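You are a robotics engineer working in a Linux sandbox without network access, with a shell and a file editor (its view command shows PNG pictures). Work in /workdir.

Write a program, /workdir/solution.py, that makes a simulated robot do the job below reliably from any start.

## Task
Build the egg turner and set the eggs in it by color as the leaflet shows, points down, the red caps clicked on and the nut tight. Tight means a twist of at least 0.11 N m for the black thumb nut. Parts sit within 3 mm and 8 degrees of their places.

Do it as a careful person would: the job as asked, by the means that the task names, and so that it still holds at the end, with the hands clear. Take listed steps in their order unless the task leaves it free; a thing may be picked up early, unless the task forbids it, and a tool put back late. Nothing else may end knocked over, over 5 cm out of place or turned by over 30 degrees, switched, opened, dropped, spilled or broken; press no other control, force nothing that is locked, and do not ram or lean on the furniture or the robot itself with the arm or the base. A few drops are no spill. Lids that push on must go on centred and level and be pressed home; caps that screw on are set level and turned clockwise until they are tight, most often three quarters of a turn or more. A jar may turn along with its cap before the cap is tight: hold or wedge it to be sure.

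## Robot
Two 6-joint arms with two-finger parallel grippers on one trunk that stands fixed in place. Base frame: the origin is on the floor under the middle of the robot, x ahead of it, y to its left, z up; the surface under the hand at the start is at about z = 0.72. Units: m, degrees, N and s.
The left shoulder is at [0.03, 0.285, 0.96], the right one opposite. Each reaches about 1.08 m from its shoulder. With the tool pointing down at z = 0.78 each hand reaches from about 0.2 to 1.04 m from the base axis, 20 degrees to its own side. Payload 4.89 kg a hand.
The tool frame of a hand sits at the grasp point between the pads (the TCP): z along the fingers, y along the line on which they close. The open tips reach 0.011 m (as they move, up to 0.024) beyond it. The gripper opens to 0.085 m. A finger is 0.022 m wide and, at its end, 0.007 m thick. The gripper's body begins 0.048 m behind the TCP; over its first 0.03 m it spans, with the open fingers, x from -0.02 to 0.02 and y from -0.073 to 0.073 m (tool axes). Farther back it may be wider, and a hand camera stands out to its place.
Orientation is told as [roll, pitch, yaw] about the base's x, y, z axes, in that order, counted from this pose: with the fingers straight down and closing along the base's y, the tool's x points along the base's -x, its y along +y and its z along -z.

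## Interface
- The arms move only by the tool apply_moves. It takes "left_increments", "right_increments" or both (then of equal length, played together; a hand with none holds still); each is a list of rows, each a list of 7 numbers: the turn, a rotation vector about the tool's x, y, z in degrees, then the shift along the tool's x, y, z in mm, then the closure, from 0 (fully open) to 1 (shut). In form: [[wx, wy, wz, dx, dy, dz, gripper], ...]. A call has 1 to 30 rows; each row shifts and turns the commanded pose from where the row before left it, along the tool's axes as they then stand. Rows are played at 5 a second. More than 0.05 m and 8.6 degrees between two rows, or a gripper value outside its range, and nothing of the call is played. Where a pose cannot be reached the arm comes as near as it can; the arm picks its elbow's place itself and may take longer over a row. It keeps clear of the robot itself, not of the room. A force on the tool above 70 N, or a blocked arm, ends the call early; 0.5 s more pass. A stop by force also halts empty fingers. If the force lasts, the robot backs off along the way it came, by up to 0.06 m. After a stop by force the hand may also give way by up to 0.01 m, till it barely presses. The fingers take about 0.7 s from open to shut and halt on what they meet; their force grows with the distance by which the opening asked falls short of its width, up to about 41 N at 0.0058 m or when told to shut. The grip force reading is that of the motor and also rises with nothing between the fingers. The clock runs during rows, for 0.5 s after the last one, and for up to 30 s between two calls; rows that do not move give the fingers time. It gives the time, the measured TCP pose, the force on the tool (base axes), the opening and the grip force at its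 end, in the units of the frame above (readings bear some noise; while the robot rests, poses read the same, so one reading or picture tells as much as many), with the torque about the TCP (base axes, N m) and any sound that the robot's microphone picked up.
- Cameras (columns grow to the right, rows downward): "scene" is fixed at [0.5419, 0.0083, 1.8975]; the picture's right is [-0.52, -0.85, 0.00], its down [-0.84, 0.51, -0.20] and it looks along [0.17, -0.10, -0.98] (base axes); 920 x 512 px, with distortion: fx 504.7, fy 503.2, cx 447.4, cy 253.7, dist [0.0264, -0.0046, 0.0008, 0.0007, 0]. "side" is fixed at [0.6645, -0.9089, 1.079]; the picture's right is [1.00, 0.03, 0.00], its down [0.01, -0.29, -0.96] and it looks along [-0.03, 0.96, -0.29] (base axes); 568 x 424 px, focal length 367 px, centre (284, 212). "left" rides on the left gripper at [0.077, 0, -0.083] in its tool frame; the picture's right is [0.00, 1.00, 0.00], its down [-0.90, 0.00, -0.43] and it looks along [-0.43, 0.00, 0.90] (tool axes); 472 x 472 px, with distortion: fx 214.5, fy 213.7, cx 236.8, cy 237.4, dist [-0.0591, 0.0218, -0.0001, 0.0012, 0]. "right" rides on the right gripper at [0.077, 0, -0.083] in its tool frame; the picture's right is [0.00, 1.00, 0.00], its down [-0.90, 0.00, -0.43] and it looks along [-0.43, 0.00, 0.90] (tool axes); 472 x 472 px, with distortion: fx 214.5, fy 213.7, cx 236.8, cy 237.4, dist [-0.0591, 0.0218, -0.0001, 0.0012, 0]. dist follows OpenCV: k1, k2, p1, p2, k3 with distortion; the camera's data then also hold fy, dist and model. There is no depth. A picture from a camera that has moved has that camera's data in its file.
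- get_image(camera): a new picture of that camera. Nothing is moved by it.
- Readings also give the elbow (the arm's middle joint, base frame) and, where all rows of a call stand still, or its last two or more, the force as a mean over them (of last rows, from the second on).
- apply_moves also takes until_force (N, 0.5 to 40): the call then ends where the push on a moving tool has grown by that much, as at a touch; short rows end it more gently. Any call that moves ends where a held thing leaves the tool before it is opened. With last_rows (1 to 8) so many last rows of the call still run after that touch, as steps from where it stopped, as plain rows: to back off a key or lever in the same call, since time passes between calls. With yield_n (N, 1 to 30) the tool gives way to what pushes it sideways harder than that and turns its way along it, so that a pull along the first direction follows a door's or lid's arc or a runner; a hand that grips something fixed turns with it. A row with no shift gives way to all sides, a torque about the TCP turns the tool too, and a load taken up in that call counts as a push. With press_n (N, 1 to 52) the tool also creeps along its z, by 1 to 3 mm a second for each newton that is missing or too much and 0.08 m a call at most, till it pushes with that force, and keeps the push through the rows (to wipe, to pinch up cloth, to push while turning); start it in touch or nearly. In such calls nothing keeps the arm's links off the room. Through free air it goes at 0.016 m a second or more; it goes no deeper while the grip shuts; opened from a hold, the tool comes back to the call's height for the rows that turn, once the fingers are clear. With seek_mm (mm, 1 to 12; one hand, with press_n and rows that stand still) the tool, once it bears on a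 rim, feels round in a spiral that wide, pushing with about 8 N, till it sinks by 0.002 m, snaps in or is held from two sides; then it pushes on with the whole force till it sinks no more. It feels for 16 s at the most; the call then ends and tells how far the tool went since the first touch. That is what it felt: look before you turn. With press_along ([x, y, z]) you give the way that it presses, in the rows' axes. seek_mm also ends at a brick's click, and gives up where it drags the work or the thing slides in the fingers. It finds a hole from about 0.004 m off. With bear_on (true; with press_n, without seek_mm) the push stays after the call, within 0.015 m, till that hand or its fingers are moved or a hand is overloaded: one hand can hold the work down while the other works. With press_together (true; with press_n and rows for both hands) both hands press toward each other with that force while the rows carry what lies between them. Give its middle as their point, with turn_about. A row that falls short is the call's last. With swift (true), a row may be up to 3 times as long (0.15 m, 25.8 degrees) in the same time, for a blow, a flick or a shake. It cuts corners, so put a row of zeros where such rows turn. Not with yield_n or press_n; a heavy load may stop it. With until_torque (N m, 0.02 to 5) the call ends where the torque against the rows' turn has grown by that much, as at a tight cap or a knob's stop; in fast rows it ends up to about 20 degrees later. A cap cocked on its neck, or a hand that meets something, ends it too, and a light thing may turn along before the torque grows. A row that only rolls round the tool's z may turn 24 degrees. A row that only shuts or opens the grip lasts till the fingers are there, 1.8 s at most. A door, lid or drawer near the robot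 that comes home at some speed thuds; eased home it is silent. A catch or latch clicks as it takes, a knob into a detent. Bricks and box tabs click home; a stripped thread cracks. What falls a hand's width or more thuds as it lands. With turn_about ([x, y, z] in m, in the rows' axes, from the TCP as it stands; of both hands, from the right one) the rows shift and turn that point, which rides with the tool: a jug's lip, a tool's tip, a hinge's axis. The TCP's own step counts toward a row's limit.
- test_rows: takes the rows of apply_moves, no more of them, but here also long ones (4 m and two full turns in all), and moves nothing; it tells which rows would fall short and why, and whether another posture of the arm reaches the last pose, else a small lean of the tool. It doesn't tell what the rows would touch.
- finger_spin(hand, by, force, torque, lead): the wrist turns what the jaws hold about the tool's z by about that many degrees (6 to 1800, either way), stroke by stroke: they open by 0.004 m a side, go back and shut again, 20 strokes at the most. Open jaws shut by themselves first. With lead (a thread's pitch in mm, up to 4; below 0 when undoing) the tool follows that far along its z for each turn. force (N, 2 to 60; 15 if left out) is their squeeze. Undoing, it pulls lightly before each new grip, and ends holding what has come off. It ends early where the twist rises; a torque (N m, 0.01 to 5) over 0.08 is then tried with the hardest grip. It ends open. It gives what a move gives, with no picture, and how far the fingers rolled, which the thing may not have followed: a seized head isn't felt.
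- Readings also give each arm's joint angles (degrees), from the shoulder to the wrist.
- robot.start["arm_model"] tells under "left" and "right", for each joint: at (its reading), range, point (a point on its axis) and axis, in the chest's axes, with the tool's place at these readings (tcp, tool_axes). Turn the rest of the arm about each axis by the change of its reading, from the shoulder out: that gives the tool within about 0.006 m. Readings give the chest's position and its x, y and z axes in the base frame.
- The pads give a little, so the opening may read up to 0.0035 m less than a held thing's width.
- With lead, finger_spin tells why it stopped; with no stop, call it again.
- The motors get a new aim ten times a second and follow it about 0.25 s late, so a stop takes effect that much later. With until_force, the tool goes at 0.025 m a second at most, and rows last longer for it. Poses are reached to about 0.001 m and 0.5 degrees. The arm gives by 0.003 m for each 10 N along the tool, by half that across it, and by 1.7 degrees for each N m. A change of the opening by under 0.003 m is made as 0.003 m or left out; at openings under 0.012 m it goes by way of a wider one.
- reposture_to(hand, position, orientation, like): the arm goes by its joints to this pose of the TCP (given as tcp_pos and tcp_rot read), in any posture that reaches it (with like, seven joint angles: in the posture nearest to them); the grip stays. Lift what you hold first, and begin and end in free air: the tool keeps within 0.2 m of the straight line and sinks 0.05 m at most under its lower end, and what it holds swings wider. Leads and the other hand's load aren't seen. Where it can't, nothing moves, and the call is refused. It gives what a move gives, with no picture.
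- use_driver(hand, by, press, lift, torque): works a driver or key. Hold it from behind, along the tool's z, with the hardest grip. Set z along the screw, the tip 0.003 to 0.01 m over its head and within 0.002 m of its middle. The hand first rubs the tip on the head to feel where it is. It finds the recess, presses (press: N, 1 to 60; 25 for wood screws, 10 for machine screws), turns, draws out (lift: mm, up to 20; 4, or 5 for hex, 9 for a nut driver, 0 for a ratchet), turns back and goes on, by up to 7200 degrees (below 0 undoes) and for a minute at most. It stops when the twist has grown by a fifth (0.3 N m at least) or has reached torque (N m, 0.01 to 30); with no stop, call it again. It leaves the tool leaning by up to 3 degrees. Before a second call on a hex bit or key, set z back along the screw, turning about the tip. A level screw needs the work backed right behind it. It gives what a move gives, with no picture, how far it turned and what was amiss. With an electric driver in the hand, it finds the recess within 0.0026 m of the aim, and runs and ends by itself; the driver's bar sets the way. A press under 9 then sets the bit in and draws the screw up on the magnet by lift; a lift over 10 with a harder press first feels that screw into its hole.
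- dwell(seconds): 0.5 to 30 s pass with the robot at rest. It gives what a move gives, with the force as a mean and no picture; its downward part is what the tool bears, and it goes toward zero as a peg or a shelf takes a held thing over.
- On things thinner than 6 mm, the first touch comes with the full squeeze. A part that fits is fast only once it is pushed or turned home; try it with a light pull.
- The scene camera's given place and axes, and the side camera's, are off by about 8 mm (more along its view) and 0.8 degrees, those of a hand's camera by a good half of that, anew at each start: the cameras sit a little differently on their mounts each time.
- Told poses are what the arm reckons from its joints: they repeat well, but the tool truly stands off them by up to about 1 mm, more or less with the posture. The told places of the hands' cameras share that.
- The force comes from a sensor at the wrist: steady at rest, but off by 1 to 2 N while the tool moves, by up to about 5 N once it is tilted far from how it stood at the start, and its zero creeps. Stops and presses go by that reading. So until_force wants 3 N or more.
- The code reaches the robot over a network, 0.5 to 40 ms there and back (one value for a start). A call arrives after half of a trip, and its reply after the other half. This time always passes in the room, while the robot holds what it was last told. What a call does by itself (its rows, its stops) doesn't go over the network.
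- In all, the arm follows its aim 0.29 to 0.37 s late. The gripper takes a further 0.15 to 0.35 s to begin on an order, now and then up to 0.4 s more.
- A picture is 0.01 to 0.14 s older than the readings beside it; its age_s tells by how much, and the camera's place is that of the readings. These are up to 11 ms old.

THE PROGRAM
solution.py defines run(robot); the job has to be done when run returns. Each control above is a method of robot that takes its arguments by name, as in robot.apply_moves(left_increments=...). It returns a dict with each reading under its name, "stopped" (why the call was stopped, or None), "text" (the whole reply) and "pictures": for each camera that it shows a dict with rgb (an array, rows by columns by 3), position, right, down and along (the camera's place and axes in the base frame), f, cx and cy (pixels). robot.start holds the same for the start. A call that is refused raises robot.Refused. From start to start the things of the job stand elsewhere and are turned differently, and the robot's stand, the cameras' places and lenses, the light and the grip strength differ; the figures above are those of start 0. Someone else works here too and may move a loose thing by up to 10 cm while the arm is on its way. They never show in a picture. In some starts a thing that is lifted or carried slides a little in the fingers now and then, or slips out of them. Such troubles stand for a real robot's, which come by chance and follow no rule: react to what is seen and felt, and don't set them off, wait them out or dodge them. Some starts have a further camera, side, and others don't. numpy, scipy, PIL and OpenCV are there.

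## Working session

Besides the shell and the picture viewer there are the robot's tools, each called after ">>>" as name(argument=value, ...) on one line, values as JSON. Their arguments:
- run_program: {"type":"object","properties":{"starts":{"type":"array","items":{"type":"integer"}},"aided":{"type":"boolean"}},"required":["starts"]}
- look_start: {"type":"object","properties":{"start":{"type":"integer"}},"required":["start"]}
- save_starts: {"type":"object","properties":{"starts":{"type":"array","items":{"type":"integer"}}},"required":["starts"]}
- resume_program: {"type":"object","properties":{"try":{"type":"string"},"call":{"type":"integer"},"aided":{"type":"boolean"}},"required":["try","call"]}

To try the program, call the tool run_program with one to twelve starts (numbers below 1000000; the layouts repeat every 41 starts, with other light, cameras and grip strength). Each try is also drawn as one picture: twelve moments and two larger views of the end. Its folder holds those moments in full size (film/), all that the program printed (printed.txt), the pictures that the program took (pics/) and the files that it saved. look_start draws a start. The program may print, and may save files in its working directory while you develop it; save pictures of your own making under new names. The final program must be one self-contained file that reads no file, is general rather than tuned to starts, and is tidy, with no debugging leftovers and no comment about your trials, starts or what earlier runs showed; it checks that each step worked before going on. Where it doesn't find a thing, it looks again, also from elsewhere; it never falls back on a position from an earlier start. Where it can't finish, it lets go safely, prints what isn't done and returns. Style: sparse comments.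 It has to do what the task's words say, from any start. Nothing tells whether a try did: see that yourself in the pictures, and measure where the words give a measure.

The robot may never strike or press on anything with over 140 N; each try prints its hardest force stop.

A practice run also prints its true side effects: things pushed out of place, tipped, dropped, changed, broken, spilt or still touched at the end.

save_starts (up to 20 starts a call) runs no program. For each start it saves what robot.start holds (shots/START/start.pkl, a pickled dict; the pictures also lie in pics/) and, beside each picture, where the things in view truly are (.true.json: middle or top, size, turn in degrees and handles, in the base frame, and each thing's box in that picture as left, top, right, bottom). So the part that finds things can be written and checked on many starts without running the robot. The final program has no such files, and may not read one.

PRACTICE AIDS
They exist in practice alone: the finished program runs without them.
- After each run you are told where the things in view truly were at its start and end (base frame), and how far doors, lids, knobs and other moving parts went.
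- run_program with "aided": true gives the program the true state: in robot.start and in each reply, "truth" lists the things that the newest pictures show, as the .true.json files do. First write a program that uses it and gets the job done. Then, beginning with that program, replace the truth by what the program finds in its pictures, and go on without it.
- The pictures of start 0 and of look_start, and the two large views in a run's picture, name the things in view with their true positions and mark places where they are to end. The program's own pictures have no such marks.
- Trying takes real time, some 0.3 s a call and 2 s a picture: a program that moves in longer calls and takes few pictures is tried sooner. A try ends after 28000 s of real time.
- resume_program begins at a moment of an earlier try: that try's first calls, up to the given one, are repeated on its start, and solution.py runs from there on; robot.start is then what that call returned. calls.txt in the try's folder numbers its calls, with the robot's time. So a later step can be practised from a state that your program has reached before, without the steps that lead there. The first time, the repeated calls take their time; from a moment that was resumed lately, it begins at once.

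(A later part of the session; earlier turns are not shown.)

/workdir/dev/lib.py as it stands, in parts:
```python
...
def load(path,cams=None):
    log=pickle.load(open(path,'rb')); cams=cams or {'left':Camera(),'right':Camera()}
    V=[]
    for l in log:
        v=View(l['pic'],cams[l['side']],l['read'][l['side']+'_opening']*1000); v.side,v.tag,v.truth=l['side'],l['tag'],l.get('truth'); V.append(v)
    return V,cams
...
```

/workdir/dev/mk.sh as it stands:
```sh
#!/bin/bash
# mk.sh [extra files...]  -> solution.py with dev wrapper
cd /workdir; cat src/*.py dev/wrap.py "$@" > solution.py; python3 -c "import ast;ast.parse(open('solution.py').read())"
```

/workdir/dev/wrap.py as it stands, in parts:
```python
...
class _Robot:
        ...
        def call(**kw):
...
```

>>> run_program(starts=[40,421,425,428,432,433,438,441,444,447,448,412])

```text
start 40: the program ran to its end; ended at 906 s after 354 calls; force stops 0; side effects: none; picture: runs/032_start40/film.png
truly, at the start (base frame, m): yellow egg cradle middle [0.705, 0.285, 0.752], turned -97.0 degrees; yellow egg cradle middle [0.888, 0.082, 0.752], turned -7.0 degrees; yellow egg cradle middle [0.774, 0.36, 0.752], turned -89.0 degrees; turner motor middle [0.686, -0.408, 0.758], turned 30.0 degrees; blue link bar middle [0.778, 0.481, 0.731], turned 32.0 degrees; brown setting egg middle [0.823, -0.222, 0.748], turned -177.0 degrees; brown setting egg middle [0.678, -0.32, 0.758], turned -90.0 degrees; blue setting egg middle [0.54, -0.018, 0.748], turned -113.0 degrees; blue setting egg middle [0.757, -0.405, 0.748], turned 55.0 degrees; white setting egg middle [0.753, -0.17, 0.758], turned -90.0 degrees; white setting egg middle [0.579, -0.257, 0.748], turned 0.0 degrees;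 red pin cap middle [0.896, -0.084, 0.728], turned -71.0 degrees; red pin cap middle [0.854, -0.148, 0.728], turned -28.0 degrees; red pin cap middle [0.906, -0.137, 0.728], turned -83.0 degrees; black thumb nut middle [0.833, -0.41, 0.727], turned 138.0 degrees; egg turner frame middle [0.74, 0.05, 0.751], turned -90.0 degrees
truly, at the end (base frame, m): yellow egg cradle middle [0.739, 0.016, 0.772], turned -90.0 degrees; yellow egg cradle middle [0.739, 0.086, 0.772], turned -90.0 degrees; yellow egg cradle middle [0.739, 0.155, 0.772], turned -90.0 degrees; turner motor middle [0.814, -0.054, 0.766], turned 89.0 degrees; blue link bar middle [0.815, 0.05, 0.797], turned -90.0 degrees; brown setting egg middle [0.776, 0.155, 0.763], turned -147.0 degrees; brown setting egg middle [0.702, 0.155, 0.763], turned -63.0 degrees; blue setting egg middle [0.776, 0.086, 0.763], turned -113.0 degrees; blue setting egg middle [0.702, 0.086, 0.763], turned 101.0 degrees; white setting egg middle [0.776, 0.016, 0.763], turned -63.0 degrees; white setting egg middle [0.702, 0.016, 0.763], turned 15.0 degrees; red pin cap middle [0.814, 0.085, 0.802], turned -48.0 degrees; red pin cap middle [0.814, 0.016, 0.802], turned 3.0 degrees; red pin cap middle [0.814, 0.155, 0.802], turned -79.0 degrees; black thumb nut middle [0.814, -0.054, 0.801], turned 163.0 degrees; dark clamp bar middle [0.76, -0.745, 0.726], turned 0.0 degrees
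cradle 2: the cradle slipped out
cradle 3: the cradle wasn't where it had been
the egg turner is built and loaded

start 421: the program ran to its end; ended at 844 s after 326 calls; force stops 0; side effects: none; picture: runs/032_start421/film.png
truly, at the start (base frame, m): yellow egg cradle middle [0.592, 0.312, 0.752], turned 85.0 degrees; yellow egg cradle middle [0.844, 0.19, 0.752], turned 3.0 degrees; yellow egg cradle middle [0.58, 0.429, 0.752], turned -64.0 degrees; turner motor middle [0.907, -0.237, 0.758], turned 178.0 degrees; blue link bar middle [0.79, 0.544, 0.731], turned 129.0 degrees; brown setting egg middle [0.726, -0.225, 0.758], turned -92.0 degrees; brown setting egg middle [0.567, -0.251, 0.748], turned -102.0 degrees; blue setting egg middle [0.554, 0.026, 0.748], turned 91.0 degrees; blue setting egg middle [0.723, -0.3, 0.758], turned -92.0 degrees; white setting egg middle [0.728, -0.15, 0.758], turned -92.0 degrees; white setting egg middle [0.651, -0.223, 0.758], turned -92.0 degrees; red pin cap middle [0.849, 0.034, 0.728], turned -69.0 degrees; red pin cap middle [0.776, -0.079, 0.728], turned 123.0 degrees; red pin cap middle [0.858, -0.103, 0.728], turned 70.0 degrees; black thumb nut middle [0.665, -0.367, 0.727], turned -177.0 degrees; egg turner frame middle [0.69, 0.1, 0.751], turned -90.0 degrees
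truly, at the end (base frame, m): yellow egg cradle middle [0.689, 0.205, 0.772], turned -90.0 degrees; yellow egg cradle middle [0.69, 0.135, 0.772], turned -90.0 degrees; yellow egg cradle middle [0.69, 0.065, 0.772], turned -90.0 degrees; turner motor middle [0.766, -0.005, 0.766], turned -90.0 degrees; blue link bar middle [0.765, 0.1, 0.797], turned 90.0 degrees; brown setting egg middle [0.652, 0.205, 0.763], turned -62.0 degrees; brown setting egg middle [0.726, 0.205, 0.763], turned -87.0 degrees; blue setting egg middle [0.727, 0.135, 0.763], turned 91.0 degrees; blue setting egg middle [0.653, 0.135, 0.763], turned -62.0 degrees; white setting egg middle [0.653, 0.065, 0.763], turned -62.0 degrees; white setting egg middle [0.727, 0.065, 0.763], turned -76.0 degrees; red pin cap middle [0.765, 0.065, 0.802], turned -68.0 degrees; red pin cap middle [0.765, 0.135, 0.802], turned 142.0 degrees; red pin cap middle [0.764, 0.205, 0.802], turned 90.0 degrees; black thumb nut middle [0.766, -0.005, 0.801], turned -157.0 degrees; long white divider middle [0.72, -0.759, 0.75], turned 0.0 degrees
cradle 3: the cradle wasn't where it had been
the egg turner is built and loaded

start 425: the program ran to its end; ended at 778 s after 300 calls; force stops 0; side effects: none; picture: runs/032_start425/film.png
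truly, at the start (base frame, m): yellow egg cradle middle [0.818, 0.259, 0.752], turned -93.0 degrees; yellow egg cradle middle [0.79, 0.333, 0.752], turned -90.0 degrees; yellow egg cradle middle [0.86, 0.424, 0.752], turned -93.0 degrees; turner motor middle [0.618, -0.082, 0.758], turned -85.0 degrees; blue link bar middle [0.848, 0.519, 0.731], turned -2.0 degrees; brown setting egg middle [0.814, -0.234, 0.758], turned -91.0 degrees; brown setting egg middle [0.738, -0.308, 0.758], turned -91.0 degrees; blue setting egg middle [0.741, -0.158, 0.758], turned -91.0 degrees; blue setting egg middle [0.941, -0.274, 0.748], turned -28.0 degrees; white setting egg middle [0.816, -0.159, 0.758], turned -91.0 degrees; white setting egg middle [0.739, -0.233, 0.758], turned -91.0 degrees; red pin cap middle [0.934, 0.066, 0.728], turned 70.0 degrees; red pin cap middle [0.924, -0.028, 0.728], turned -55.0 degrees; red pin cap middle [0.922, -0.151, 0.728], turned 114.0 degrees; black thumb nut middle [0.886, -0.41, 0.727], turned -14.0 degrees; egg turner frame middle [0.79, 0.05, 0.751], turned -90.0 degrees
truly, at the end (base frame, m): yellow egg cradle middle [0.79, 0.015, 0.772], turned -90.0 degrees; yellow egg cradle middle [0.79, 0.155, 0.772], turned -90.0 degrees; yellow egg cradle middle [0.791, 0.085, 0.772], turned -90.0 degrees; turner motor middle [0.865, -0.055, 0.766], turned -91.0 degrees; blue link bar middle [0.865, 0.049, 0.797], turned -90.0 degrees; brown setting egg middle [0.753, 0.155, 0.763], turned -61.0 degrees; brown setting egg middle [0.827, 0.155, 0.763], turned -76.0 degrees; blue setting egg middle [0.828, 0.085, 0.763], turned -77.0 degrees; blue setting egg middle [0.754, 0.085, 0.763], turned 3.0 degrees; white setting egg middle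 [0.827, 0.015, 0.763], turned -91.0 degrees; white setting egg middle [0.753, 0.015, 0.763], turned -62.0 degrees; red pin cap middle [0.865, 0.015, 0.802], turned 28.0 degrees; red pin cap middle [0.866, 0.085, 0.802], turned -115.0 degrees; red pin cap middle [0.865, 0.155, 0.802], turned 125.0 degrees; black thumb nut middle [0.865, -0.055, 0.801], turned 15.0 degrees
cradle 2: the cradle slipped out
the egg turner is built and loaded

start 428: the program ran to its end; ended at 777 s after 296 calls; force stops 0; side effects: none; picture: runs/032_start428/film.png
truly, at the start (base frame, m): yellow egg cradle middle [0.759, 0.294, 0.752], turned -88.0 degrees; yellow egg cradle middle [0.546, 0.33, 0.752], turned 102.0 degrees; yellow egg cradle middle [0.808, 0.48, 0.752], turned -108.0 degrees; turner motor middle [0.985, -0.163, 0.758], turned 16.0 degrees; blue link bar middle [0.694, 0.584, 0.731], turned 178.0 degrees; brown setting egg middle [0.69, -0.196, 0.758], turned -88.0 degrees; brown setting egg middle [0.618, -0.273, 0.758], turned -88.0 degrees; blue setting egg middle [0.612, -0.123, 0.758], turned -88.0 degrees; blue setting egg middle [0.831, -0.28, 0.748], turned 174.0 degrees; white setting egg middle [0.803, -0.118, 0.748], turned 178.0 degrees; white setting egg middle [0.615, -0.198, 0.758], turned -88.0 degrees; red pin cap middle [0.851, -0.018, 0.728], turned -49.0 degrees; red pin cap middle [0.866, -0.101, 0.728], turned -96.0 degrees; red pin cap middle [0.861, -0.154, 0.728], turned -43.0 degrees; black thumb nut middle [0.607, -0.385, 0.727], turned 65.0 degrees; egg turner frame middle [0.69, 0.1, 0.751], turned -90.0 degrees
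truly, at the end (base frame, m): yellow egg cradle middle [0.69, 0.065, 0.772], turned -90.0 degrees; yellow egg cradle middle [0.69, 0.205, 0.772], turned -90.0 degrees; yellow egg cradle middle [0.69, 0.135, 0.772], turned -90.0 degrees; turner motor middle [0.765, -0.005, 0.766], turned 89.0 degrees; blue link bar middle [0.765, 0.1, 0.797], turned 91.0 degrees; brown setting egg middle [0.727, 0.206, 0.763], turned -72.0 degrees; brown setting egg middle [0.653, 0.205, 0.763], turned -58.0 degrees; blue setting egg middle [0.727, 0.135, 0.763], turned -57.0 degrees; blue setting egg middle [0.653, 0.135, 0.763], turned -156.0 degrees; white setting egg middle [0.653, 0.065, 0.763], turned -167.0 degrees; white setting egg middle [0.727, 0.065, 0.763], turned -73.0 degrees; red pin cap middle [0.765, 0.066, 0.802], turned -51.0 degrees; red pin cap middle [0.765, 0.135, 0.802], turned -66.0 degrees; red pin cap middle [0.765, 0.206, 0.802], turned -16.0 degrees; black thumb nut middle [0.765, -0.005, 0.801], turned 112.0 degrees; long white divider middle [0.72, -0.759, 0.75], turned 0.0 degrees
cradle 2: the cradle wasn't where it had been
the egg turner is built and loaded

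start 432: the program ran to its end; ended at 805 s after 316 calls; force stops 0; side effects: none; picture: runs/032_start432/film.png
truly, at the start (base frame, m): yellow egg cradle middle [0.634, 0.076, 0.752], turned -174.0 degrees; yellow egg cradle middle [0.796, 0.273, 0.752], turned 126.0 degrees; yellow egg cradle middle [0.719, 0.45, 0.752], turned -77.0 degrees; turner motor middle [0.931, -0.361, 0.758], turned -169.0 degrees; blue link bar middle [0.945, 0.285, 0.731], turned -99.0 degrees; brown setting egg middle [0.835, -0.328, 0.756], turned 100.0 degrees; brown setting egg middle [0.523, -0.294, 0.748], turned 115.0 degrees; blue setting egg middle [0.727, -0.22, 0.758], turned -90.0 degrees; blue setting egg middle [0.834, -0.531, 0.741], turned -16.0 degrees; white setting egg middle [0.943, -0.129, 0.748], turned 132.0 degrees; white setting egg middle [0.727, -0.295, 0.758], turned -90.0 degrees; red pin cap middle [0.951, -0.053, 0.728], turned 20.0 degrees; red pin cap middle [0.917, -0.205, 0.728], turned -69.0 degrees; red pin cap middle [0.975, -0.217, 0.728], turned -171.0 degrees; black thumb nut middle [0.737, -0.464, 0.727], turned -85.0 degrees; six-cup egg board middle [0.765, -0.295, 0.732], turned -90.0 degrees
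truly, at the end (base frame, m): yellow egg cradle middle [0.791, -0.034, 0.772], turned -90.0 degrees; yellow egg cradle middle [0.792, 0.106, 0.772], turned -90.0 degrees; yellow egg cradle middle [0.791, 0.035, 0.772], turned -90.0 degrees; turner motor middle [0.866, -0.105, 0.766], turned -91.0 degrees; blue link bar middle [0.866, 0.0, 0.797], turned -90.0 degrees; brown setting egg middle [0.829, 0.106, 0.763], turned 130.0 degrees; brown setting egg middle [0.755, 0.106, 0.763], turned 144.0 degrees; blue setting egg middle [0.754, 0.035, 0.763], turned -75.0 degrees; blue setting egg middle [0.828, 0.035, 0.763], turned -41.0 degrees; white setting egg middle [0.754, -0.034, 0.763], turned 147.0 degrees; white setting egg middle [0.828, -0.034, 0.763], turned -75.0 degrees; red pin cap middle [0.867, 0.105, 0.802], turned 22.0 degrees; red pin cap middle [0.866, -0.034, 0.802], turned -39.0 degrees; red pin cap middle [0.866, 0.035, 0.802], turned -137.0 degrees; black thumb nut middle [0.866, -0.105, 0.801], turned -72.0 degrees
the egg turner is built and loaded

start 433: the program ran to its end; ended at 979 s after 388 calls; force stops 0; side effects: none; picture: runs/032_start433/film.png
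truly, at the start (base frame, m): yellow egg cradle middle [0.776, 0.246, 0.752], turned -95.0 degrees; yellow egg cradle middle [0.79, 0.348, 0.752], turned 89.0 degrees; yellow egg cradle middle [0.657, 0.428, 0.752], turned -93.0 degrees; turner motor middle [0.535, -0.44, 0.758], turned -112.0 degrees; blue link bar middle [0.726, 0.543, 0.731], turned 9.0 degrees; brown setting egg middle [0.905, -0.262, 0.748], turned 14.0 degrees; brown setting egg middle [0.67, -0.343, 0.758], turned -91.0 degrees; blue setting egg middle [0.672, -0.193, 0.758], turned -91.0 degrees; blue setting egg middle [0.745, -0.344, 0.758], turned -91.0 degrees; white setting egg middle [0.826, -0.145, 0.748], turned -31.0 degrees; white setting egg middle [0.671, -0.268, 0.758], turned -91.0 degrees; red pin cap middle [0.903, 0.01, 0.728], turned 94.0 degrees; red pin cap middle [0.885, -0.038, 0.728], turned 7.0 degrees; red pin cap middle [0.814, -0.201, 0.728], turned 94.0 degrees; black thumb nut middle [0.921, -0.383, 0.727], turned -103.0 degrees; six-cup egg board middle [0.709, -0.268, 0.732], turned -91.0 degrees
truly, at the end (base frame, m): yellow egg cradle middle [0.738, 0.016, 0.772], turned -90.0 degrees; yellow egg cradle middle [0.739, 0.155, 0.772], turned -90.0 degrees; yellow egg cradle middle [0.738, 0.085, 0.772], turned -90.0 degrees; turner motor middle [0.813, -0.055, 0.766], turned -91.0 degrees; blue link bar middle [0.813, 0.05, 0.797], turned -90.0 degrees; brown setting egg middle [0.776, 0.155, 0.763], turned 44.0 degrees; brown setting egg middle [0.702, 0.155, 0.763], turned -45.0 degrees; blue setting egg middle [0.701, 0.086, 0.763], turned -76.0 degrees; blue setting egg middle [0.775, 0.085, 0.763], turned -58.0 degrees; white setting egg middle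 [0.775, 0.015, 0.763], turned -14.0 degrees; white setting egg middle [0.701, 0.016, 0.763], turned -76.0 degrees; red pin cap middle [0.813, 0.015, 0.802], turned 81.0 degrees; red pin cap middle [0.813, 0.085, 0.802], turned -53.0 degrees; red pin cap middle [0.814, 0.155, 0.802], turned 141.0 degrees; black thumb nut middle [0.813, -0.055, 0.801], turned -82.0 degrees
motor: the fingers missed the motor
the egg turner is built and loaded

start 438: the program ran to its end; ended at 811 s after 295 calls; force stops 0; side effects: none; picture: runs/032_start438/film.png
truly, at the start (base frame, m): yellow egg cradle middle [0.8, 0.456, 0.752], turned 178.0 degrees; yellow egg cradle middle [0.656, 0.57, 0.752], turned -111.0 degrees; yellow egg cradle middle [0.58, 0.741, 0.752], turned -101.0 degrees; turner motor middle [0.353, 0.028, 0.758], turned 77.0 degrees; blue link bar middle [0.612, 0.82, 0.731], turned -172.0 degrees; brown setting egg middle [0.779, 0.082, 0.748], turned 81.0 degrees; brown setting egg middle [0.63, -0.123, 0.748], turned 175.0 degrees; blue setting egg middle [0.615, 0.069, 0.76], turned -147.0 degrees; blue setting egg middle [0.726, -0.044, 0.748], turned 82.0 degrees; white setting egg middle [0.713, 0.108, 0.748], turned 80.0 degrees; white setting egg middle [0.518, 0.136, 0.748], turned -112.0 degrees; red pin cap middle [0.768, 0.25, 0.728], turned 133.0 degrees; red pin cap middle [0.775, 0.172, 0.728], turned -78.0 degrees; red pin cap middle [0.834, 0.182, 0.728], turned 22.0 degrees; black thumb nut middle [0.868, -0.003, 0.727], turned -55.0 degrees; egg turner frame middle [0.64, 0.35, 0.751], turned -90.0 degrees
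truly, at the end (base frame, m): yellow egg cradle middle [0.64, 0.385, 0.772], turned -90.0 degrees; yellow egg cradle middle [0.64, 0.315, 0.772], turned -90.0 degrees; yellow egg cradle middle [0.64, 0.455, 0.772], turned -90.0 degrees; turner motor middle [0.715, 0.245, 0.766], turned 89.0 degrees; blue link bar middle [0.715, 0.35, 0.797], turned 91.0 degrees; brown setting egg middle [0.603, 0.455, 0.763], turned 111.0 degrees; brown setting egg middle [0.677, 0.455, 0.763], turned -155.0 degrees; blue setting egg middle [0.677, 0.385, 0.763], turned -116.0 degrees; blue setting egg middle [0.603, 0.385, 0.763], turned 111.0 degrees; white setting egg middle [0.677, 0.315, 0.763], turned 96.0 degrees; white setting egg middle [0.603, 0.315, 0.763], turned -97.0 degrees; red pin cap middle [0.715, 0.455, 0.802], turned 146.0 degrees; red pin cap middle [0.715, 0.315, 0.802], turned -64.0 degrees; red pin cap middle [0.715, 0.385, 0.802], turned 27.0 degrees; black thumb nut middle [0.715, 0.245, 0.801], turned -58.0 degrees; long white divider middle [0.67, -0.551, 0.75], turned 0.0 degrees
the egg turner is built and loaded

start 441: the program ran to its end; ended at 856 s after 335 calls; force stops 0; side effects: none; picture: runs/032_start441/film.png
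truly, at the start (base frame, m): yellow egg cradle middle [0.706, 0.457, 0.752], turned 90.0 degrees; yellow egg cradle middle [0.577, 0.539, 0.752], turned -88.0 degrees; yellow egg cradle middle [0.64, 0.611, 0.752], turned -90.0 degrees; turner motor middle [0.642, -0.288, 0.758], turned 16.0 degrees; blue link bar middle [0.615, 0.695, 0.731], turned 16.0 degrees; brown setting egg middle [0.791, -0.021, 0.748], turned 116.0 degrees; brown setting egg middle [0.577, -0.12, 0.758], turned -90.0 degrees; blue setting egg middle [0.625, 0.09, 0.742], turned -114.0 degrees; blue setting egg middle [0.74, -0.149, 0.748], turned -74.0 degrees; white setting egg middle [0.716, -0.028, 0.748], turned 130.0 degrees; white setting egg middle [0.46, -0.038, 0.748], turned 38.0 degrees; red pin cap middle [0.795, 0.184, 0.728], turned -104.0 degrees; red pin cap middle [0.791, 0.139, 0.728], turned 24.0 degrees; red pin cap middle [0.792, 0.083, 0.728], turned -51.0 degrees; black thumb nut middle [0.594, -0.2, 0.727], turned -44.0 degrees; six-cup egg board middle [0.615, -0.045, 0.732], turned -90.0 degrees
truly, at the end (base frame, m): yellow egg cradle middle [0.639, 0.285, 0.772], turned -90.0 degrees; yellow egg cradle middle [0.64, 0.355, 0.772], turned -90.0 degrees; yellow egg cradle middle [0.64, 0.215, 0.772], turned -90.0 degrees; turner motor middle [0.715, 0.145, 0.766], turned 89.0 degrees; blue link bar middle [0.714, 0.25, 0.797], turned -90.0 degrees; brown setting egg middle [0.603, 0.355, 0.763], turned 147.0 degrees; brown setting egg middle [0.677, 0.355, 0.763], turned -45.0 degrees; blue setting egg middle [0.676, 0.285, 0.763], turned -102.0 degrees; blue setting egg middle [0.602, 0.285, 0.763], turned -44.0 degrees; white setting egg middle [0.603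, 0.215, 0.763], turned 145.0 degrees; white setting egg middle [0.677, 0.215, 0.763], turned 68.0 degrees; red pin cap middle [0.715, 0.215, 0.802], turned -112.0 degrees; red pin cap middle [0.714, 0.285, 0.802], turned 38.0 degrees; red pin cap middle [0.715, 0.355, 0.802], turned -39.0 degrees; black thumb nut middle [0.715, 0.145, 0.801], turned -25.0 degrees; long white divider middle [0.67, -0.651, 0.75], turned 0.0 degrees
back blue egg: the egg board seems to have moved
cradle 1: the hand had to come again for the cradle
the egg turner is built and loaded

start 444: the program ran to its end; ended at 749 s after 296 calls; force stops 0; side effects: none; picture: runs/032_start444/film.png
truly, at the start (base frame, m): yellow egg cradle middle [0.729, 0.352, 0.752], turned 76.0 degrees; yellow egg cradle middle [0.642, 0.442, 0.752], turned -87.0 degrees; yellow egg cradle middle [0.619, 0.513, 0.752], turned -88.0 degrees; turner motor middle [0.495, -0.379, 0.758], turned 151.0 degrees; blue link bar middle [0.661, 0.606, 0.731], turned -167.0 degrees; brown setting egg middle [0.932, -0.128, 0.748], turned -29.0 degrees; brown setting egg middle [0.618, -0.213, 0.758], turned -84.0 degrees; blue setting egg middle [0.604, -0.064, 0.758], turned -84.0 degrees; blue setting egg middle [0.811, -0.207, 0.748], turned 170.0 degrees; white setting egg middle [0.795, -0.1, 0.748], turned -39.0 degrees; white setting egg middle [0.611, -0.138, 0.758], turned -84.0 degrees; red pin cap middle [0.87, -0.007, 0.728], turned 139.0 degrees; red pin cap middle [0.764, -0.024, 0.728], turned -83.0 degrees; red pin cap middle [0.824, -0.014, 0.728], turned 159.0 degrees; black thumb nut middle [0.7, -0.334, 0.727], turned -119.0 degrees; egg turner frame middle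 [0.69, 0.15, 0.751], turned -90.0 degrees
truly, at the end (base frame, m): yellow egg cradle middle [0.69, 0.255, 0.772], turned -90.0 degrees; yellow egg cradle middle [0.69, 0.115, 0.772], turned -90.0 degrees; yellow egg cradle middle [0.689, 0.186, 0.772], turned -90.0 degrees; turner motor middle [0.766, 0.045, 0.766], turned 90.0 degrees; blue link bar middle [0.765, 0.15, 0.797], turned 91.0 degrees; brown setting egg middle [0.727, 0.255, 0.763], turned -14.0 degrees; brown setting egg middle [0.653, 0.255, 0.763], turned -54.0 degrees; blue setting egg middle [0.726, 0.186, 0.763], turned -69.0 degrees; blue setting egg middle [0.652, 0.186, 0.763], turned -160.0 degrees; white setting egg middle [0.653, 0.115, 0.763], turned -24.0 degrees; white setting egg middle [0.727, 0.116, 0.763], turned -69.0 degrees; red pin cap middle [0.765, 0.255, 0.802], turned 157.0 degrees; red pin cap middle [0.765, 0.116, 0.802], turned -66.0 degrees; red pin cap middle [0.764, 0.186, 0.802], turned 173.0 degrees; black thumb nut middle [0.766, 0.045, 0.801], turned -98.0 degrees; long white divider middle [0.72, -0.709, 0.75], turned 0.0 degrees
the egg turner is built and loaded

start 447: the program ran to its end; ended at 863 s after 361 calls; force stops 0; side effects: none; picture: runs/032_start447/film.png
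truly, at the start (base frame, m): yellow egg cradle middle [0.751, 0.284, 0.752], turned -88.0 degrees; yellow egg cradle middle [0.72, 0.379, 0.752], turned -87.0 degrees; yellow egg cradle middle [0.86, 0.456, 0.752], turned -87.0 degrees; turner motor middle [0.583, -0.313, 0.758], turned -35.0 degrees; blue link bar middle [0.88, 0.606, 0.731], turned -30.0 degrees; brown setting egg middle [0.845, -0.109, 0.748], turned -54.0 degrees; brown setting egg middle [0.69, -0.398, 0.742], turned -2.0 degrees; blue setting egg middle [0.666, -0.095, 0.758], turned -93.0 degrees; blue setting egg middle [0.852, -0.307, 0.748], turned 159.0 degrees; white setting egg middle [0.741, -0.099, 0.758], turned -93.0 degrees; white setting egg middle [0.663, -0.17, 0.758], turned -93.0 degrees; red pin cap middle [0.902, -0.072, 0.728], turned 152.0 degrees; red pin cap middle [0.946, 0.034, 0.728], turned 97.0 degrees; red pin cap middle [0.973, -0.151, 0.728], turned -102.0 degrees; black thumb nut middle [0.916, -0.355, 0.727], turned 62.0 degrees; six-cup egg board middle [0.7, -0.172, 0.732], turned -93.0 degrees
truly, at the end (base frame, m): yellow egg cradle middle [0.789, 0.136, 0.772], turned -90.0 degrees; yellow egg cradle middle [0.788, 0.066, 0.772], turned -90.0 degrees; yellow egg cradle middle [0.788, 0.206, 0.772], turned -90.0 degrees; turner motor middle [0.863, -0.005, 0.766], turned -91.0 degrees; blue link bar middle [0.863, 0.1, 0.797], turned -90.0 degrees; brown setting egg middle [0.751, 0.206, 0.763], turned -40.0 degrees; brown setting egg middle [0.825, 0.205, 0.763], turned 46.0 degrees; blue setting egg middle [0.826, 0.136, 0.763], turned -63.0 degrees; blue setting egg middle [0.752, 0.136, 0.763], turned 173.0 degrees; white setting egg middle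 [0.825, 0.066, 0.763], turned -93.0 degrees; white setting egg middle [0.751, 0.066, 0.763], turned -78.0 degrees; red pin cap middle [0.864, 0.135, 0.802], turned 153.0 degrees; red pin cap middle [0.863, 0.065, 0.802], turned 37.0 degrees; red pin cap middle [0.863, 0.205, 0.802], turned -87.0 degrees; black thumb nut middle [0.863, -0.005, 0.801], turned 82.0 degrees
the egg turner is built and loaded

start 448: the program ran to its end; ended at 1620 s after 661 calls; force stops 0; side effects: none; picture: runs/032_start448/film.png
truly, at the start (base frame, m): yellow egg cradle middle [0.765, 0.306, 0.752], turned 85.0 degrees; yellow egg cradle middle [0.779, 0.407, 0.752], turned -100.0 degrees; yellow egg cradle middle [0.964, 0.425, 0.752], turned 168.0 degrees; turner motor middle [0.765, -0.367, 0.758], turned 5.0 degrees; blue link bar middle [0.693, 0.512, 0.731], turned 22.0 degrees; brown setting egg middle [0.794, -0.173, 0.758], turned -89.0 degrees; brown setting egg middle [0.72, -0.249, 0.758], turned -89.0 degrees; blue setting egg middle [0.649, -0.149, 0.748], turned -116.0 degrees; blue setting egg middle [0.908, -0.234, 0.748], turned 93.0 degrees; white setting egg middle [0.906, -0.144, 0.748], turned -117.0 degrees; white setting egg middle [0.719, -0.174, 0.758], turned -89.0 degrees; red pin cap middle [0.87, -0.085, 0.728], turned 37.0 degrees; red pin cap middle [0.922, 0.032, 0.728], turned 65.0 degrees; red pin cap middle [0.96, -0.057, 0.728], turned 7.0 degrees; black thumb nut middle [0.861, -0.332, 0.727], turned 98.0 degrees; six-cup egg board middle [0.756, -0.174, 0.732], turned -89.0 degrees
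truly, at the end (base frame, m): yellow egg cradle middle [0.963, 0.258, 0.772], turned -129.0 degrees; yellow egg cradle middle [0.874, 0.15, 0.772], turned -130.0 degrees; yellow egg cradle middle [0.919, 0.204, 0.772], turned -130.0 degrees; turner motor middle [0.887, 0.048, 0.766], turned 50.0 degrees; blue link bar middle [0.954, 0.128, 0.797], turned -129.0 degrees; brown setting egg middle [0.991, 0.235, 0.763], turned -94.0 degrees; brown setting egg middle [0.934, 0.282, 0.763], turned -39.0 degrees; blue setting egg middle [0.947, 0.181, 0.763], turned -127.0 degrees; blue setting egg middle [0.89, 0.228, 0.763], turned 139.0 degrees; white setting egg middle [0.845, 0.174, 0.763], turned -112.0 degrees; white setting egg middle [0.903, 0.127, 0.763], turned -170.0 degrees; red pin cap middle [0.976, 0.156, 0.802], turned -11.0 degrees; red pin cap middle [0.932, 0.103, 0.802], turned -40.0 degrees; red pin cap middle [1.02, 0.211, 0.802], turned -57.0 degrees; black thumb nut middle [0.887, 0.048, 0.801], turned 76.0 degrees
link bar: the link bar slipped out
front brown egg: the frame seems to have moved
setting down the brown egg: the egg board seems to have moved
back blue egg: the blue egg wasn't where it had been
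back blue egg: the blue egg slipped out
the egg turner is built and loaded

start 412: the program ran to its end; ended at 875 s after 330 calls; force stops 0; side effects: none; picture: runs/032_start412/film.png
truly, at the start (base frame, m): yellow egg cradle middle [0.625, 0.103, 0.752], turned 169.0 degrees; yellow egg cradle middle [0.895, 0.345, 0.752], turned -61.0 degrees; yellow egg cradle middle [0.846, 0.453, 0.752], turned -89.0 degrees; turner motor middle [0.637, -0.271, 0.758], turned 3.0 degrees; blue link bar middle [0.715, 0.569, 0.731], turned 157.0 degrees; brown setting egg middle [0.821, -0.233, 0.758], turned -95.0 degrees; brown setting egg middle [0.74, -0.301, 0.758], turned -95.0 degrees; blue setting egg middle [0.753, -0.152, 0.758], turned -95.0 degrees; blue setting egg middle [0.968, -0.278, 0.742], turned -50.0 degrees; white setting egg middle [0.828, -0.158, 0.758], turned -95.0 degrees; white setting egg middle [0.657, -0.199, 0.748], turned 178.0 degrees; red pin cap middle [0.969, -0.035, 0.728], turned -77.0 degrees; red pin cap middle [0.958, -0.081, 0.728], turned -155.0 degrees; red pin cap middle [0.893, -0.122, 0.728], turned -48.0 degrees; black thumb nut middle [0.748, -0.395, 0.727], turned -147.0 degrees; egg turner frame middle [0.79, 0.1, 0.751], turned -90.0 degrees
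truly, at the end (base frame, m): yellow egg cradle middle [0.791, 0.065, 0.772], turned -90.0 degrees; yellow egg cradle middle [0.791, 0.205, 0.772], turned -90.0 degrees; yellow egg cradle middle [0.791, 0.136, 0.772], turned -90.0 degrees; turner motor middle [0.865, -0.005, 0.766], turned 88.0 degrees; blue link bar middle [0.865, 0.1, 0.797], turned 91.0 degrees; brown setting egg middle [0.754, 0.205, 0.763], turned -60.0 degrees; brown setting egg middle [0.828, 0.205, 0.763], turned -20.0 degrees; blue setting egg middle [0.828, 0.136, 0.763], turned -65.0 degrees; blue setting egg middle [0.754, 0.136, 0.763], turned 39.0 degrees; white setting egg middle [0.828, 0.065, 0.763], turned -95.0 degrees; white setting egg middle [0.754, 0.065, 0.763], turned -168.0 degrees; red pin cap middle [0.866, 0.205, 0.802], turned -68.0 degrees; red pin cap middle [0.866, 0.136, 0.802], turned -141.0 degrees; red pin cap middle [0.866, 0.065, 0.802], turned -47.0 degrees; black thumb nut middle [0.865, -0.005, 0.801], turned -128.0 degrees
cradle 1: the cradle slipped out
the egg turner is built and loaded
```

```bash
cd /workdir; ls runs/032_start448; ls runs/032_start448/pics | wc -l; ls runs/032_start448/pics | sed -n '1,12p'; cat runs/032_start448/printed.txt; sed -n 225,330p runs/032_start448/calls.txt | paste - - - -
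```

```text
calls.txt
film
film.png
pics
printed.txt
solution.py
534
000_left.json
000_left.png
000_right.json
000_right.png
000_scene.json
000_scene.png
000_side.json
000_side.png
002_left.json
002_left.png
003_right.json
003_right.png
link bar: the link bar slipped out
front brown egg: the frame seems to have moved
setting down the brown egg: the egg board seems to have moved
back blue egg: the blue egg wasn't where it had been
back blue egg: the blue egg slipped out
the egg turner is built and loaded
225 564.5 s finger_spin	226 565.3 s apply_moves	227 566.5 s apply_moves	228 566.5 s get_image
229 571.6 s apply_moves	230 571.6 s get_image	231 576.9 s apply_moves	232 576.9 s get_image
233 578.3 s apply_moves	234 579.3 s apply_moves	235 579.3 s get_image	236 600.1 s apply_moves
237 604.4 s apply_moves	238 604.4 s get_image	239 606.9 s apply_moves	240 607.0 s get_image
241 608.3 s apply_moves	242 611.0 s apply_moves	243 612.2 s apply_moves	244 613.4 s apply_moves
245 613.4 s get_image	246 617.9 s apply_moves	247 617.9 s get_image	248 622.2 s apply_moves
249 622.2 s get_image	250 623.5 s apply_moves	251 624.6 s apply_moves	252 624.6 s get_image
253 640.8 s apply_moves	254 647.4 s apply_moves	255 653.8 s apply_moves	256 653.8 s get_image
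257 660.5 s apply_moves	258 663.8 s apply_moves	259 663.8 s get_image	260 667.3 s apply_moves
261 668.5 s apply_moves	262 669.9 s apply_moves	263 674.0 s apply_moves	264 674.0 s get_image
265 678.5 s apply_moves	266 678.5 s get_image	267 683.0 s apply_moves	268 683.0 s get_image
269 694.4 s apply_moves	270 694.4 s get_image	271 698.9 s apply_moves	272 698.9 s get_image
273 703.4 s apply_moves	274 703.4 s get_image	275 712.9 s apply_moves	276 712.9 s get_image
277 717.4 s apply_moves	278 717.4 s get_image	279 721.9 s apply_moves	280 721.9 s get_image
281 730.0 s apply_moves	282 730.0 s get_image	283 734.5 s apply_moves	284 734.6 s get_image
285 739.1 s apply_moves	286 739.1 s get_image	287 745.6 s apply_moves	288 745.6 s get_image
289 750.1 s apply_moves	290 750.1 s get_image	291 754.6 s apply_moves	292 754.6 s get_image
293 763.1 s apply_moves	294 763.1 s get_image	295 767.6 s apply_moves	296 767.6 s get_image
297 772.1 s apply_moves	298 772.1 s get_image	299 778.2 s apply_moves	300 778.2 s get_image
301 782.7 s apply_moves	302 782.7 s get_image	303 787.2 s apply_moves	304 787.2 s get_image
305 792.7 s apply_moves	306 792.7 s get_image	307 797.2 s apply_moves	308 797.2 s get_image
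309 801.7 s apply_moves	310 801.7 s get_image	311 807.6 s apply_moves	312 813.8 s apply_moves
313 813.8 s get_image	314 818.2 s apply_moves	315 818.2 s get_image	316 822.7 s apply_moves
317 822.7 s get_image	318 829.9 s apply_moves	319 835.6 s apply_moves	320 835.6 s get_image
321 840.1 s apply_moves	322 840.1 s get_image	323 844.6 s apply_moves	324 844.6 s get_image
325 849.1 s apply_moves	326 849.1 s get_image	327 853.6 s apply_moves	328 853.6 s get_image
329 858.1 s apply_moves	330 858.1 s get_image		
```

View /workdir/runs/032_start448/film.png

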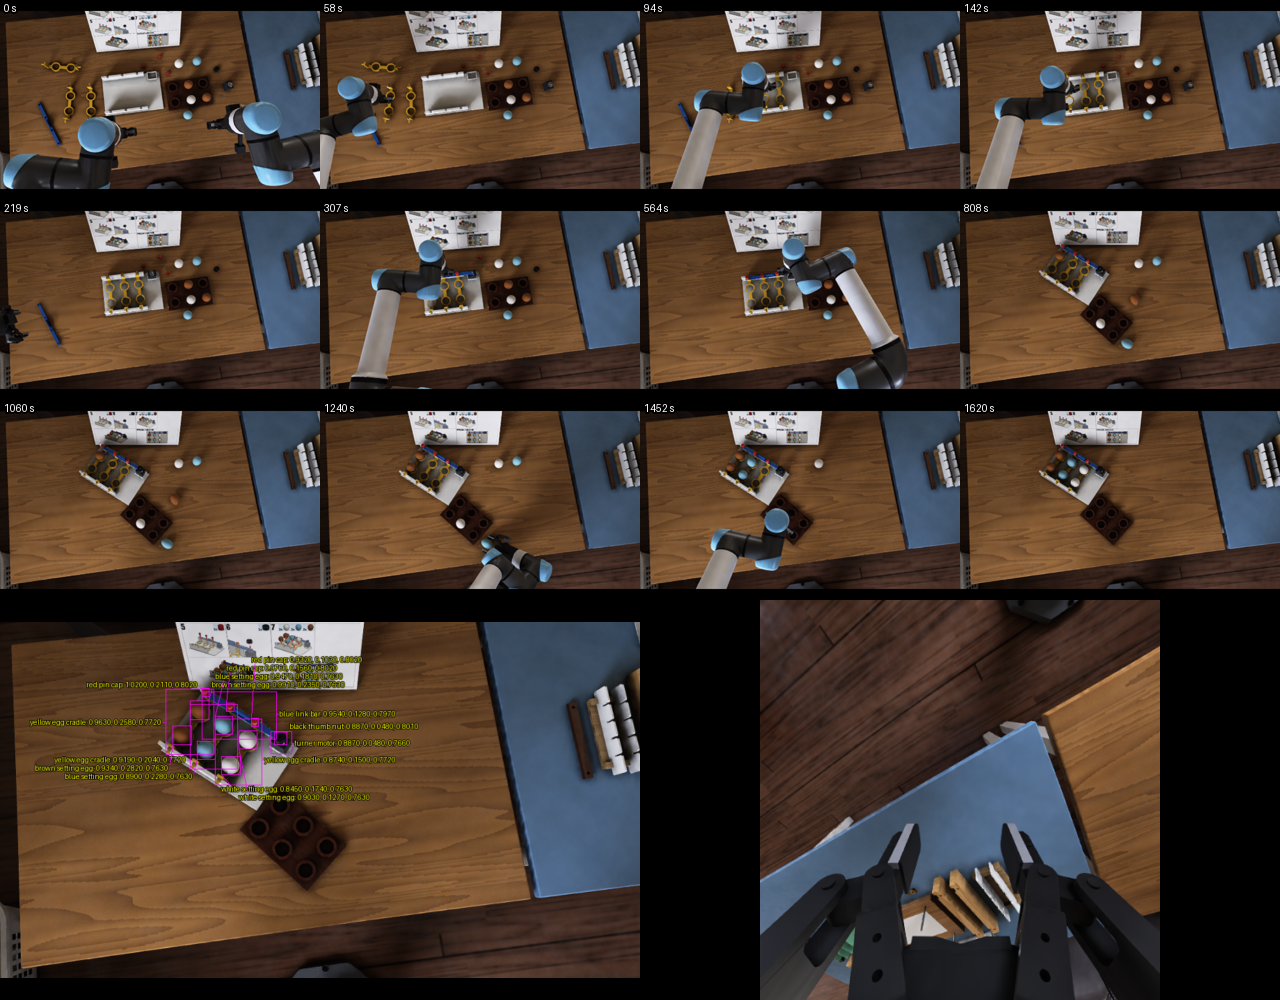

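```bash
cd /workdir; ls runs/032_start448/pics | grep "^2[3-6]" | grep png | tr '\n' ' '; python3 - <<'E'
import cv2,numpy as np,glob,json
ims=[]
for k in (235,238,245,247,249,252,256,259):
    for f in sorted(glob.glob(f'runs/032_start448/pics/{k:03d}_*.png')):
        if 'left' in f or 'right' in f:
            im=cv2.imread(f); im=(255*(im/255.)**0.75).astype(np.uint8); cv2.putText(im,f.split('/')[-1],(4,14),0,0.5,(0,255,255),1); ims.append(im)
            j=json.load(open(f[:-3]+'json')); print(f.split('/')[-1], j.get('position'), j.get('along'))
while len(ims)%4: ims.append(ims[0]*0)
cv2.imwrite('/tmp/a.png',np.vstack([np.hstack(ims[i:i+4]) for i in range(0,len(ims),4)]))
E
```

```text
230_left.png 233_right.png 235_right.png 239_right.png 243_right.png 245_right.png 254_right.png 256_right.png 266_right.png 268_right.png 235_right.png [0.7863, -0.3514, 0.8292] [0.4142, 0.1139, -0.9031]
245_right.png [0.8105, -0.0579, 0.9173] [0.3068, 0.3003, -0.9031]
256_right.png [0.7978, -0.0407, 0.9392] [0.3804, 0.1989, -0.9032]
```

```bash
cd /workdir; cat runs/032_start448/pics/235_right.json | head -c 700; echo; ls runs/032_start448/pics | grep png | tr '\n' ' ' | sed 's/.png//g' | cut -c1-3000
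```

```text
{"position": [0.7863, -0.3514, 0.8292], "right": [-0.2599, 0.9656, 0.0025], "down": [0.8723, 0.2337, 0.4296], "along": [0.4142, 0.1139, -0.9031], "f": 214.5, "cx": 236.8, "cy": 237.4, "fy": 213.7, "dist": [-0.0591, 0.0218, -0.0001, 0.0012, 0], "model": "radial", "age_s": 0.035}
000_left 000_right 000_scene 000_side 002_left 003_right 006_left 007_right 011_right 013_right 016_right 020_left 023_left 025_left 028_left 030_left 034_left 036_left 039_left 043_left 046_left 049_left 051_left 055_left 058_left 060_left 064_left 067_left 069_left 072_left 075_left 078_left 080_left 086_left 088_left 091_left 094_left 097_left 099_left 102_left 106_left 110_right 112_right 115_right 119_right 121_right 125_right 128_right 132_left 134_left 137_left 142_left 144_left 146_left 148_left 151_left 154_left 156_left 158_left 162_left 165_left 167_left 169_left 173_left 175_left 177_left 184_left 186_left 188_left 191_left 193_left 196_left 202_left 204_left 210_left 212_left 215_left 218_left 220_left 222_left 230_left 233_right 235_right 239_right 243_right 245_right 254_right 256_right 266_right 268_right 270_right 273_right 277_right 279_right 284_right 286_right 288_right 291_right 296_right 299_right 304_right 307_right 309_right 311_right 313_right 315_right 317_right 320_right 322_right 324_right 326_right 328_right 330_right 332_right 334_right 337_right 339_right 341_right 343_right 345_right 347_right 349_right 351_right 353_right 357_left 359_left 361_left 364_right 366_right 368_right 370_right 373_right 375_right 378_left 380_left 382_left 384_left 386_left 388_left 392_right 394_right 396_right 399_left 401_left 403_left 405_left 407_left 410_left 412_left 414_left 416_left 418_left 420_left 422_left 424_left 426_left 428_left 430_left 432_left 435_left 437_left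 439_left 441_left 444_left 446_left 448_left 450_left 453_right 455_right 459_left 461_left 463_left 465_left 467_left 469_left 471_left 473_left 475_left 477_left 479_left 481_left 484_left 486_left 488_left 491_left 494_left 499_left 501_left 503_left 506_left 511_left 516_left 518_left 520_left 522_left 524_left 526_left 528_left 530_left 532_left 534_left 537_left 540_left 544_left 546_left 548_left 550_left 552_left 554_left 556_left 558_left 560_left 563_left 566_left 571_left 574_left 576_left 579_left 583_left 588_left 591_right 593_right 595_right 597_right 599_right 601_right 605_right 608_right 613_right 616_left 618_left 621_left 625_left 630_left 633_left 635_left 638_left 641_left 646_left 648_left 650_left 652_left 654_left 656_left 659_left 661_left 666_left 668_left 670_left 673_left 677_left 682_left 684_left 686_left 688_left 690_left 692_left 694_left 696_left 698_left 700_left 703_left 705_left 710_left 712_left 714_left 716_left 
```

```bash
cd /workdir; cat > dev/m2.py <<'E'
# montage of get_image pictures of a run without the logger: m2.py run call...
import cv2,numpy as np,glob,json,sys
run=sys.argv[1]; calls=[int(l.split()[0]) for l in open(f'runs/{run}/calls.txt') if 'get_image' in l]
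files=[f for f in sorted(glob.glob(f'runs/{run}/pics/*.png')) if '000_' not in f]; assert len(files)==len(calls),(len(files),len(calls))
m=dict(zip(calls,files)); ims=[]
for k in map(int,sys.argv[2:]):
    im=cv2.imread(m[k]); im=(255*(im/255.)**0.75).astype(np.uint8); cv2.putText(im,str(k),(4,14),0,0.5,(0,255,255),1); ims.append(im)
    j=json.load(open(m[k][:-3]+'json')); print(k,m[k].split('/')[-1], j['position'], j['along'])
while len(ims)%4: ims.append(ims[0]*0)
cv2.imwrite('/tmp/a.png',np.vstack([np.hstack(ims[i:i+4]) for i in range(0,len(ims),4)]))
E
python3 dev/m2.py 032_start448 235 238 245 247 249 252 256 259
```

```text
235 273_right.png [0.6812, -0.1721, 0.814] [0.7837, -0.0011, -0.6212]
238 277_right.png [0.7333, 0.1527, 0.8493] [0.6348, 0.3526, -0.6876]
245 284_right.png [0.7252, 0.1481, 0.8624] [0.7231, 0.4079, -0.5573]
247 286_right.png [0.6333, -0.2716, 0.9114] [0.5349, 0.1377, -0.8336]
249 288_right.png [0.633, -0.2724, 0.8399] [0.5358, 0.1452, -0.8318]
252 291_right.png [0.6328, -0.2727, 0.8426] [0.5357, 0.1449, -0.8319]
256 296_right.png [0.6773, 0.1613, 0.8705] [0.4611, 0.2676, -0.8461]
259 299_right.png [0.6282, -0.1007, 0.8645] [0.5337, 0.0057, -0.8457]
```

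View /tmp/a.png

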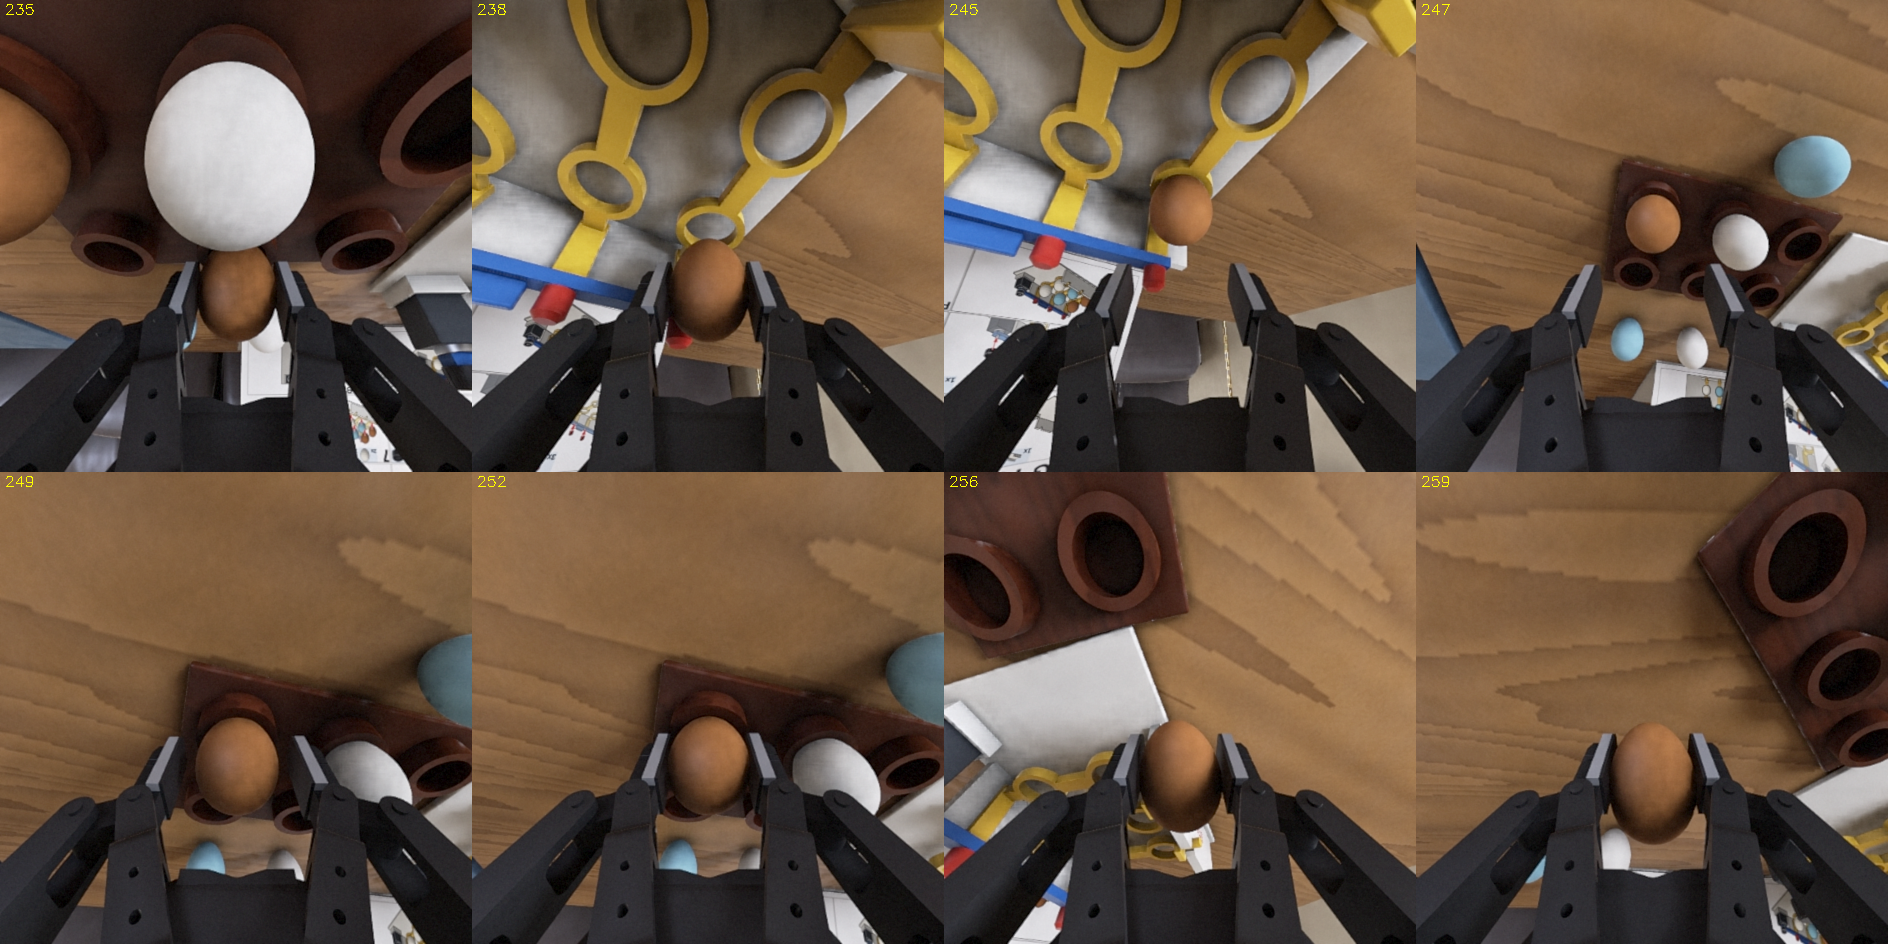

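```bash
cd /workdir; cp solution.py /workdir/dev/final_032.py; dev/mk.sh; tail -3 solution.py
```

```text
    if not REPLAY:
        _pickle.dump(dict(start=r.start if RESUME else _pack(r.start), calls=_LOG, snaps=_SNAPS, resume=RESUME), open('log.pkl', 'wb'))
        open('trace.txt', 'w').write('\n'.join(_TRACE) + '\n')
```

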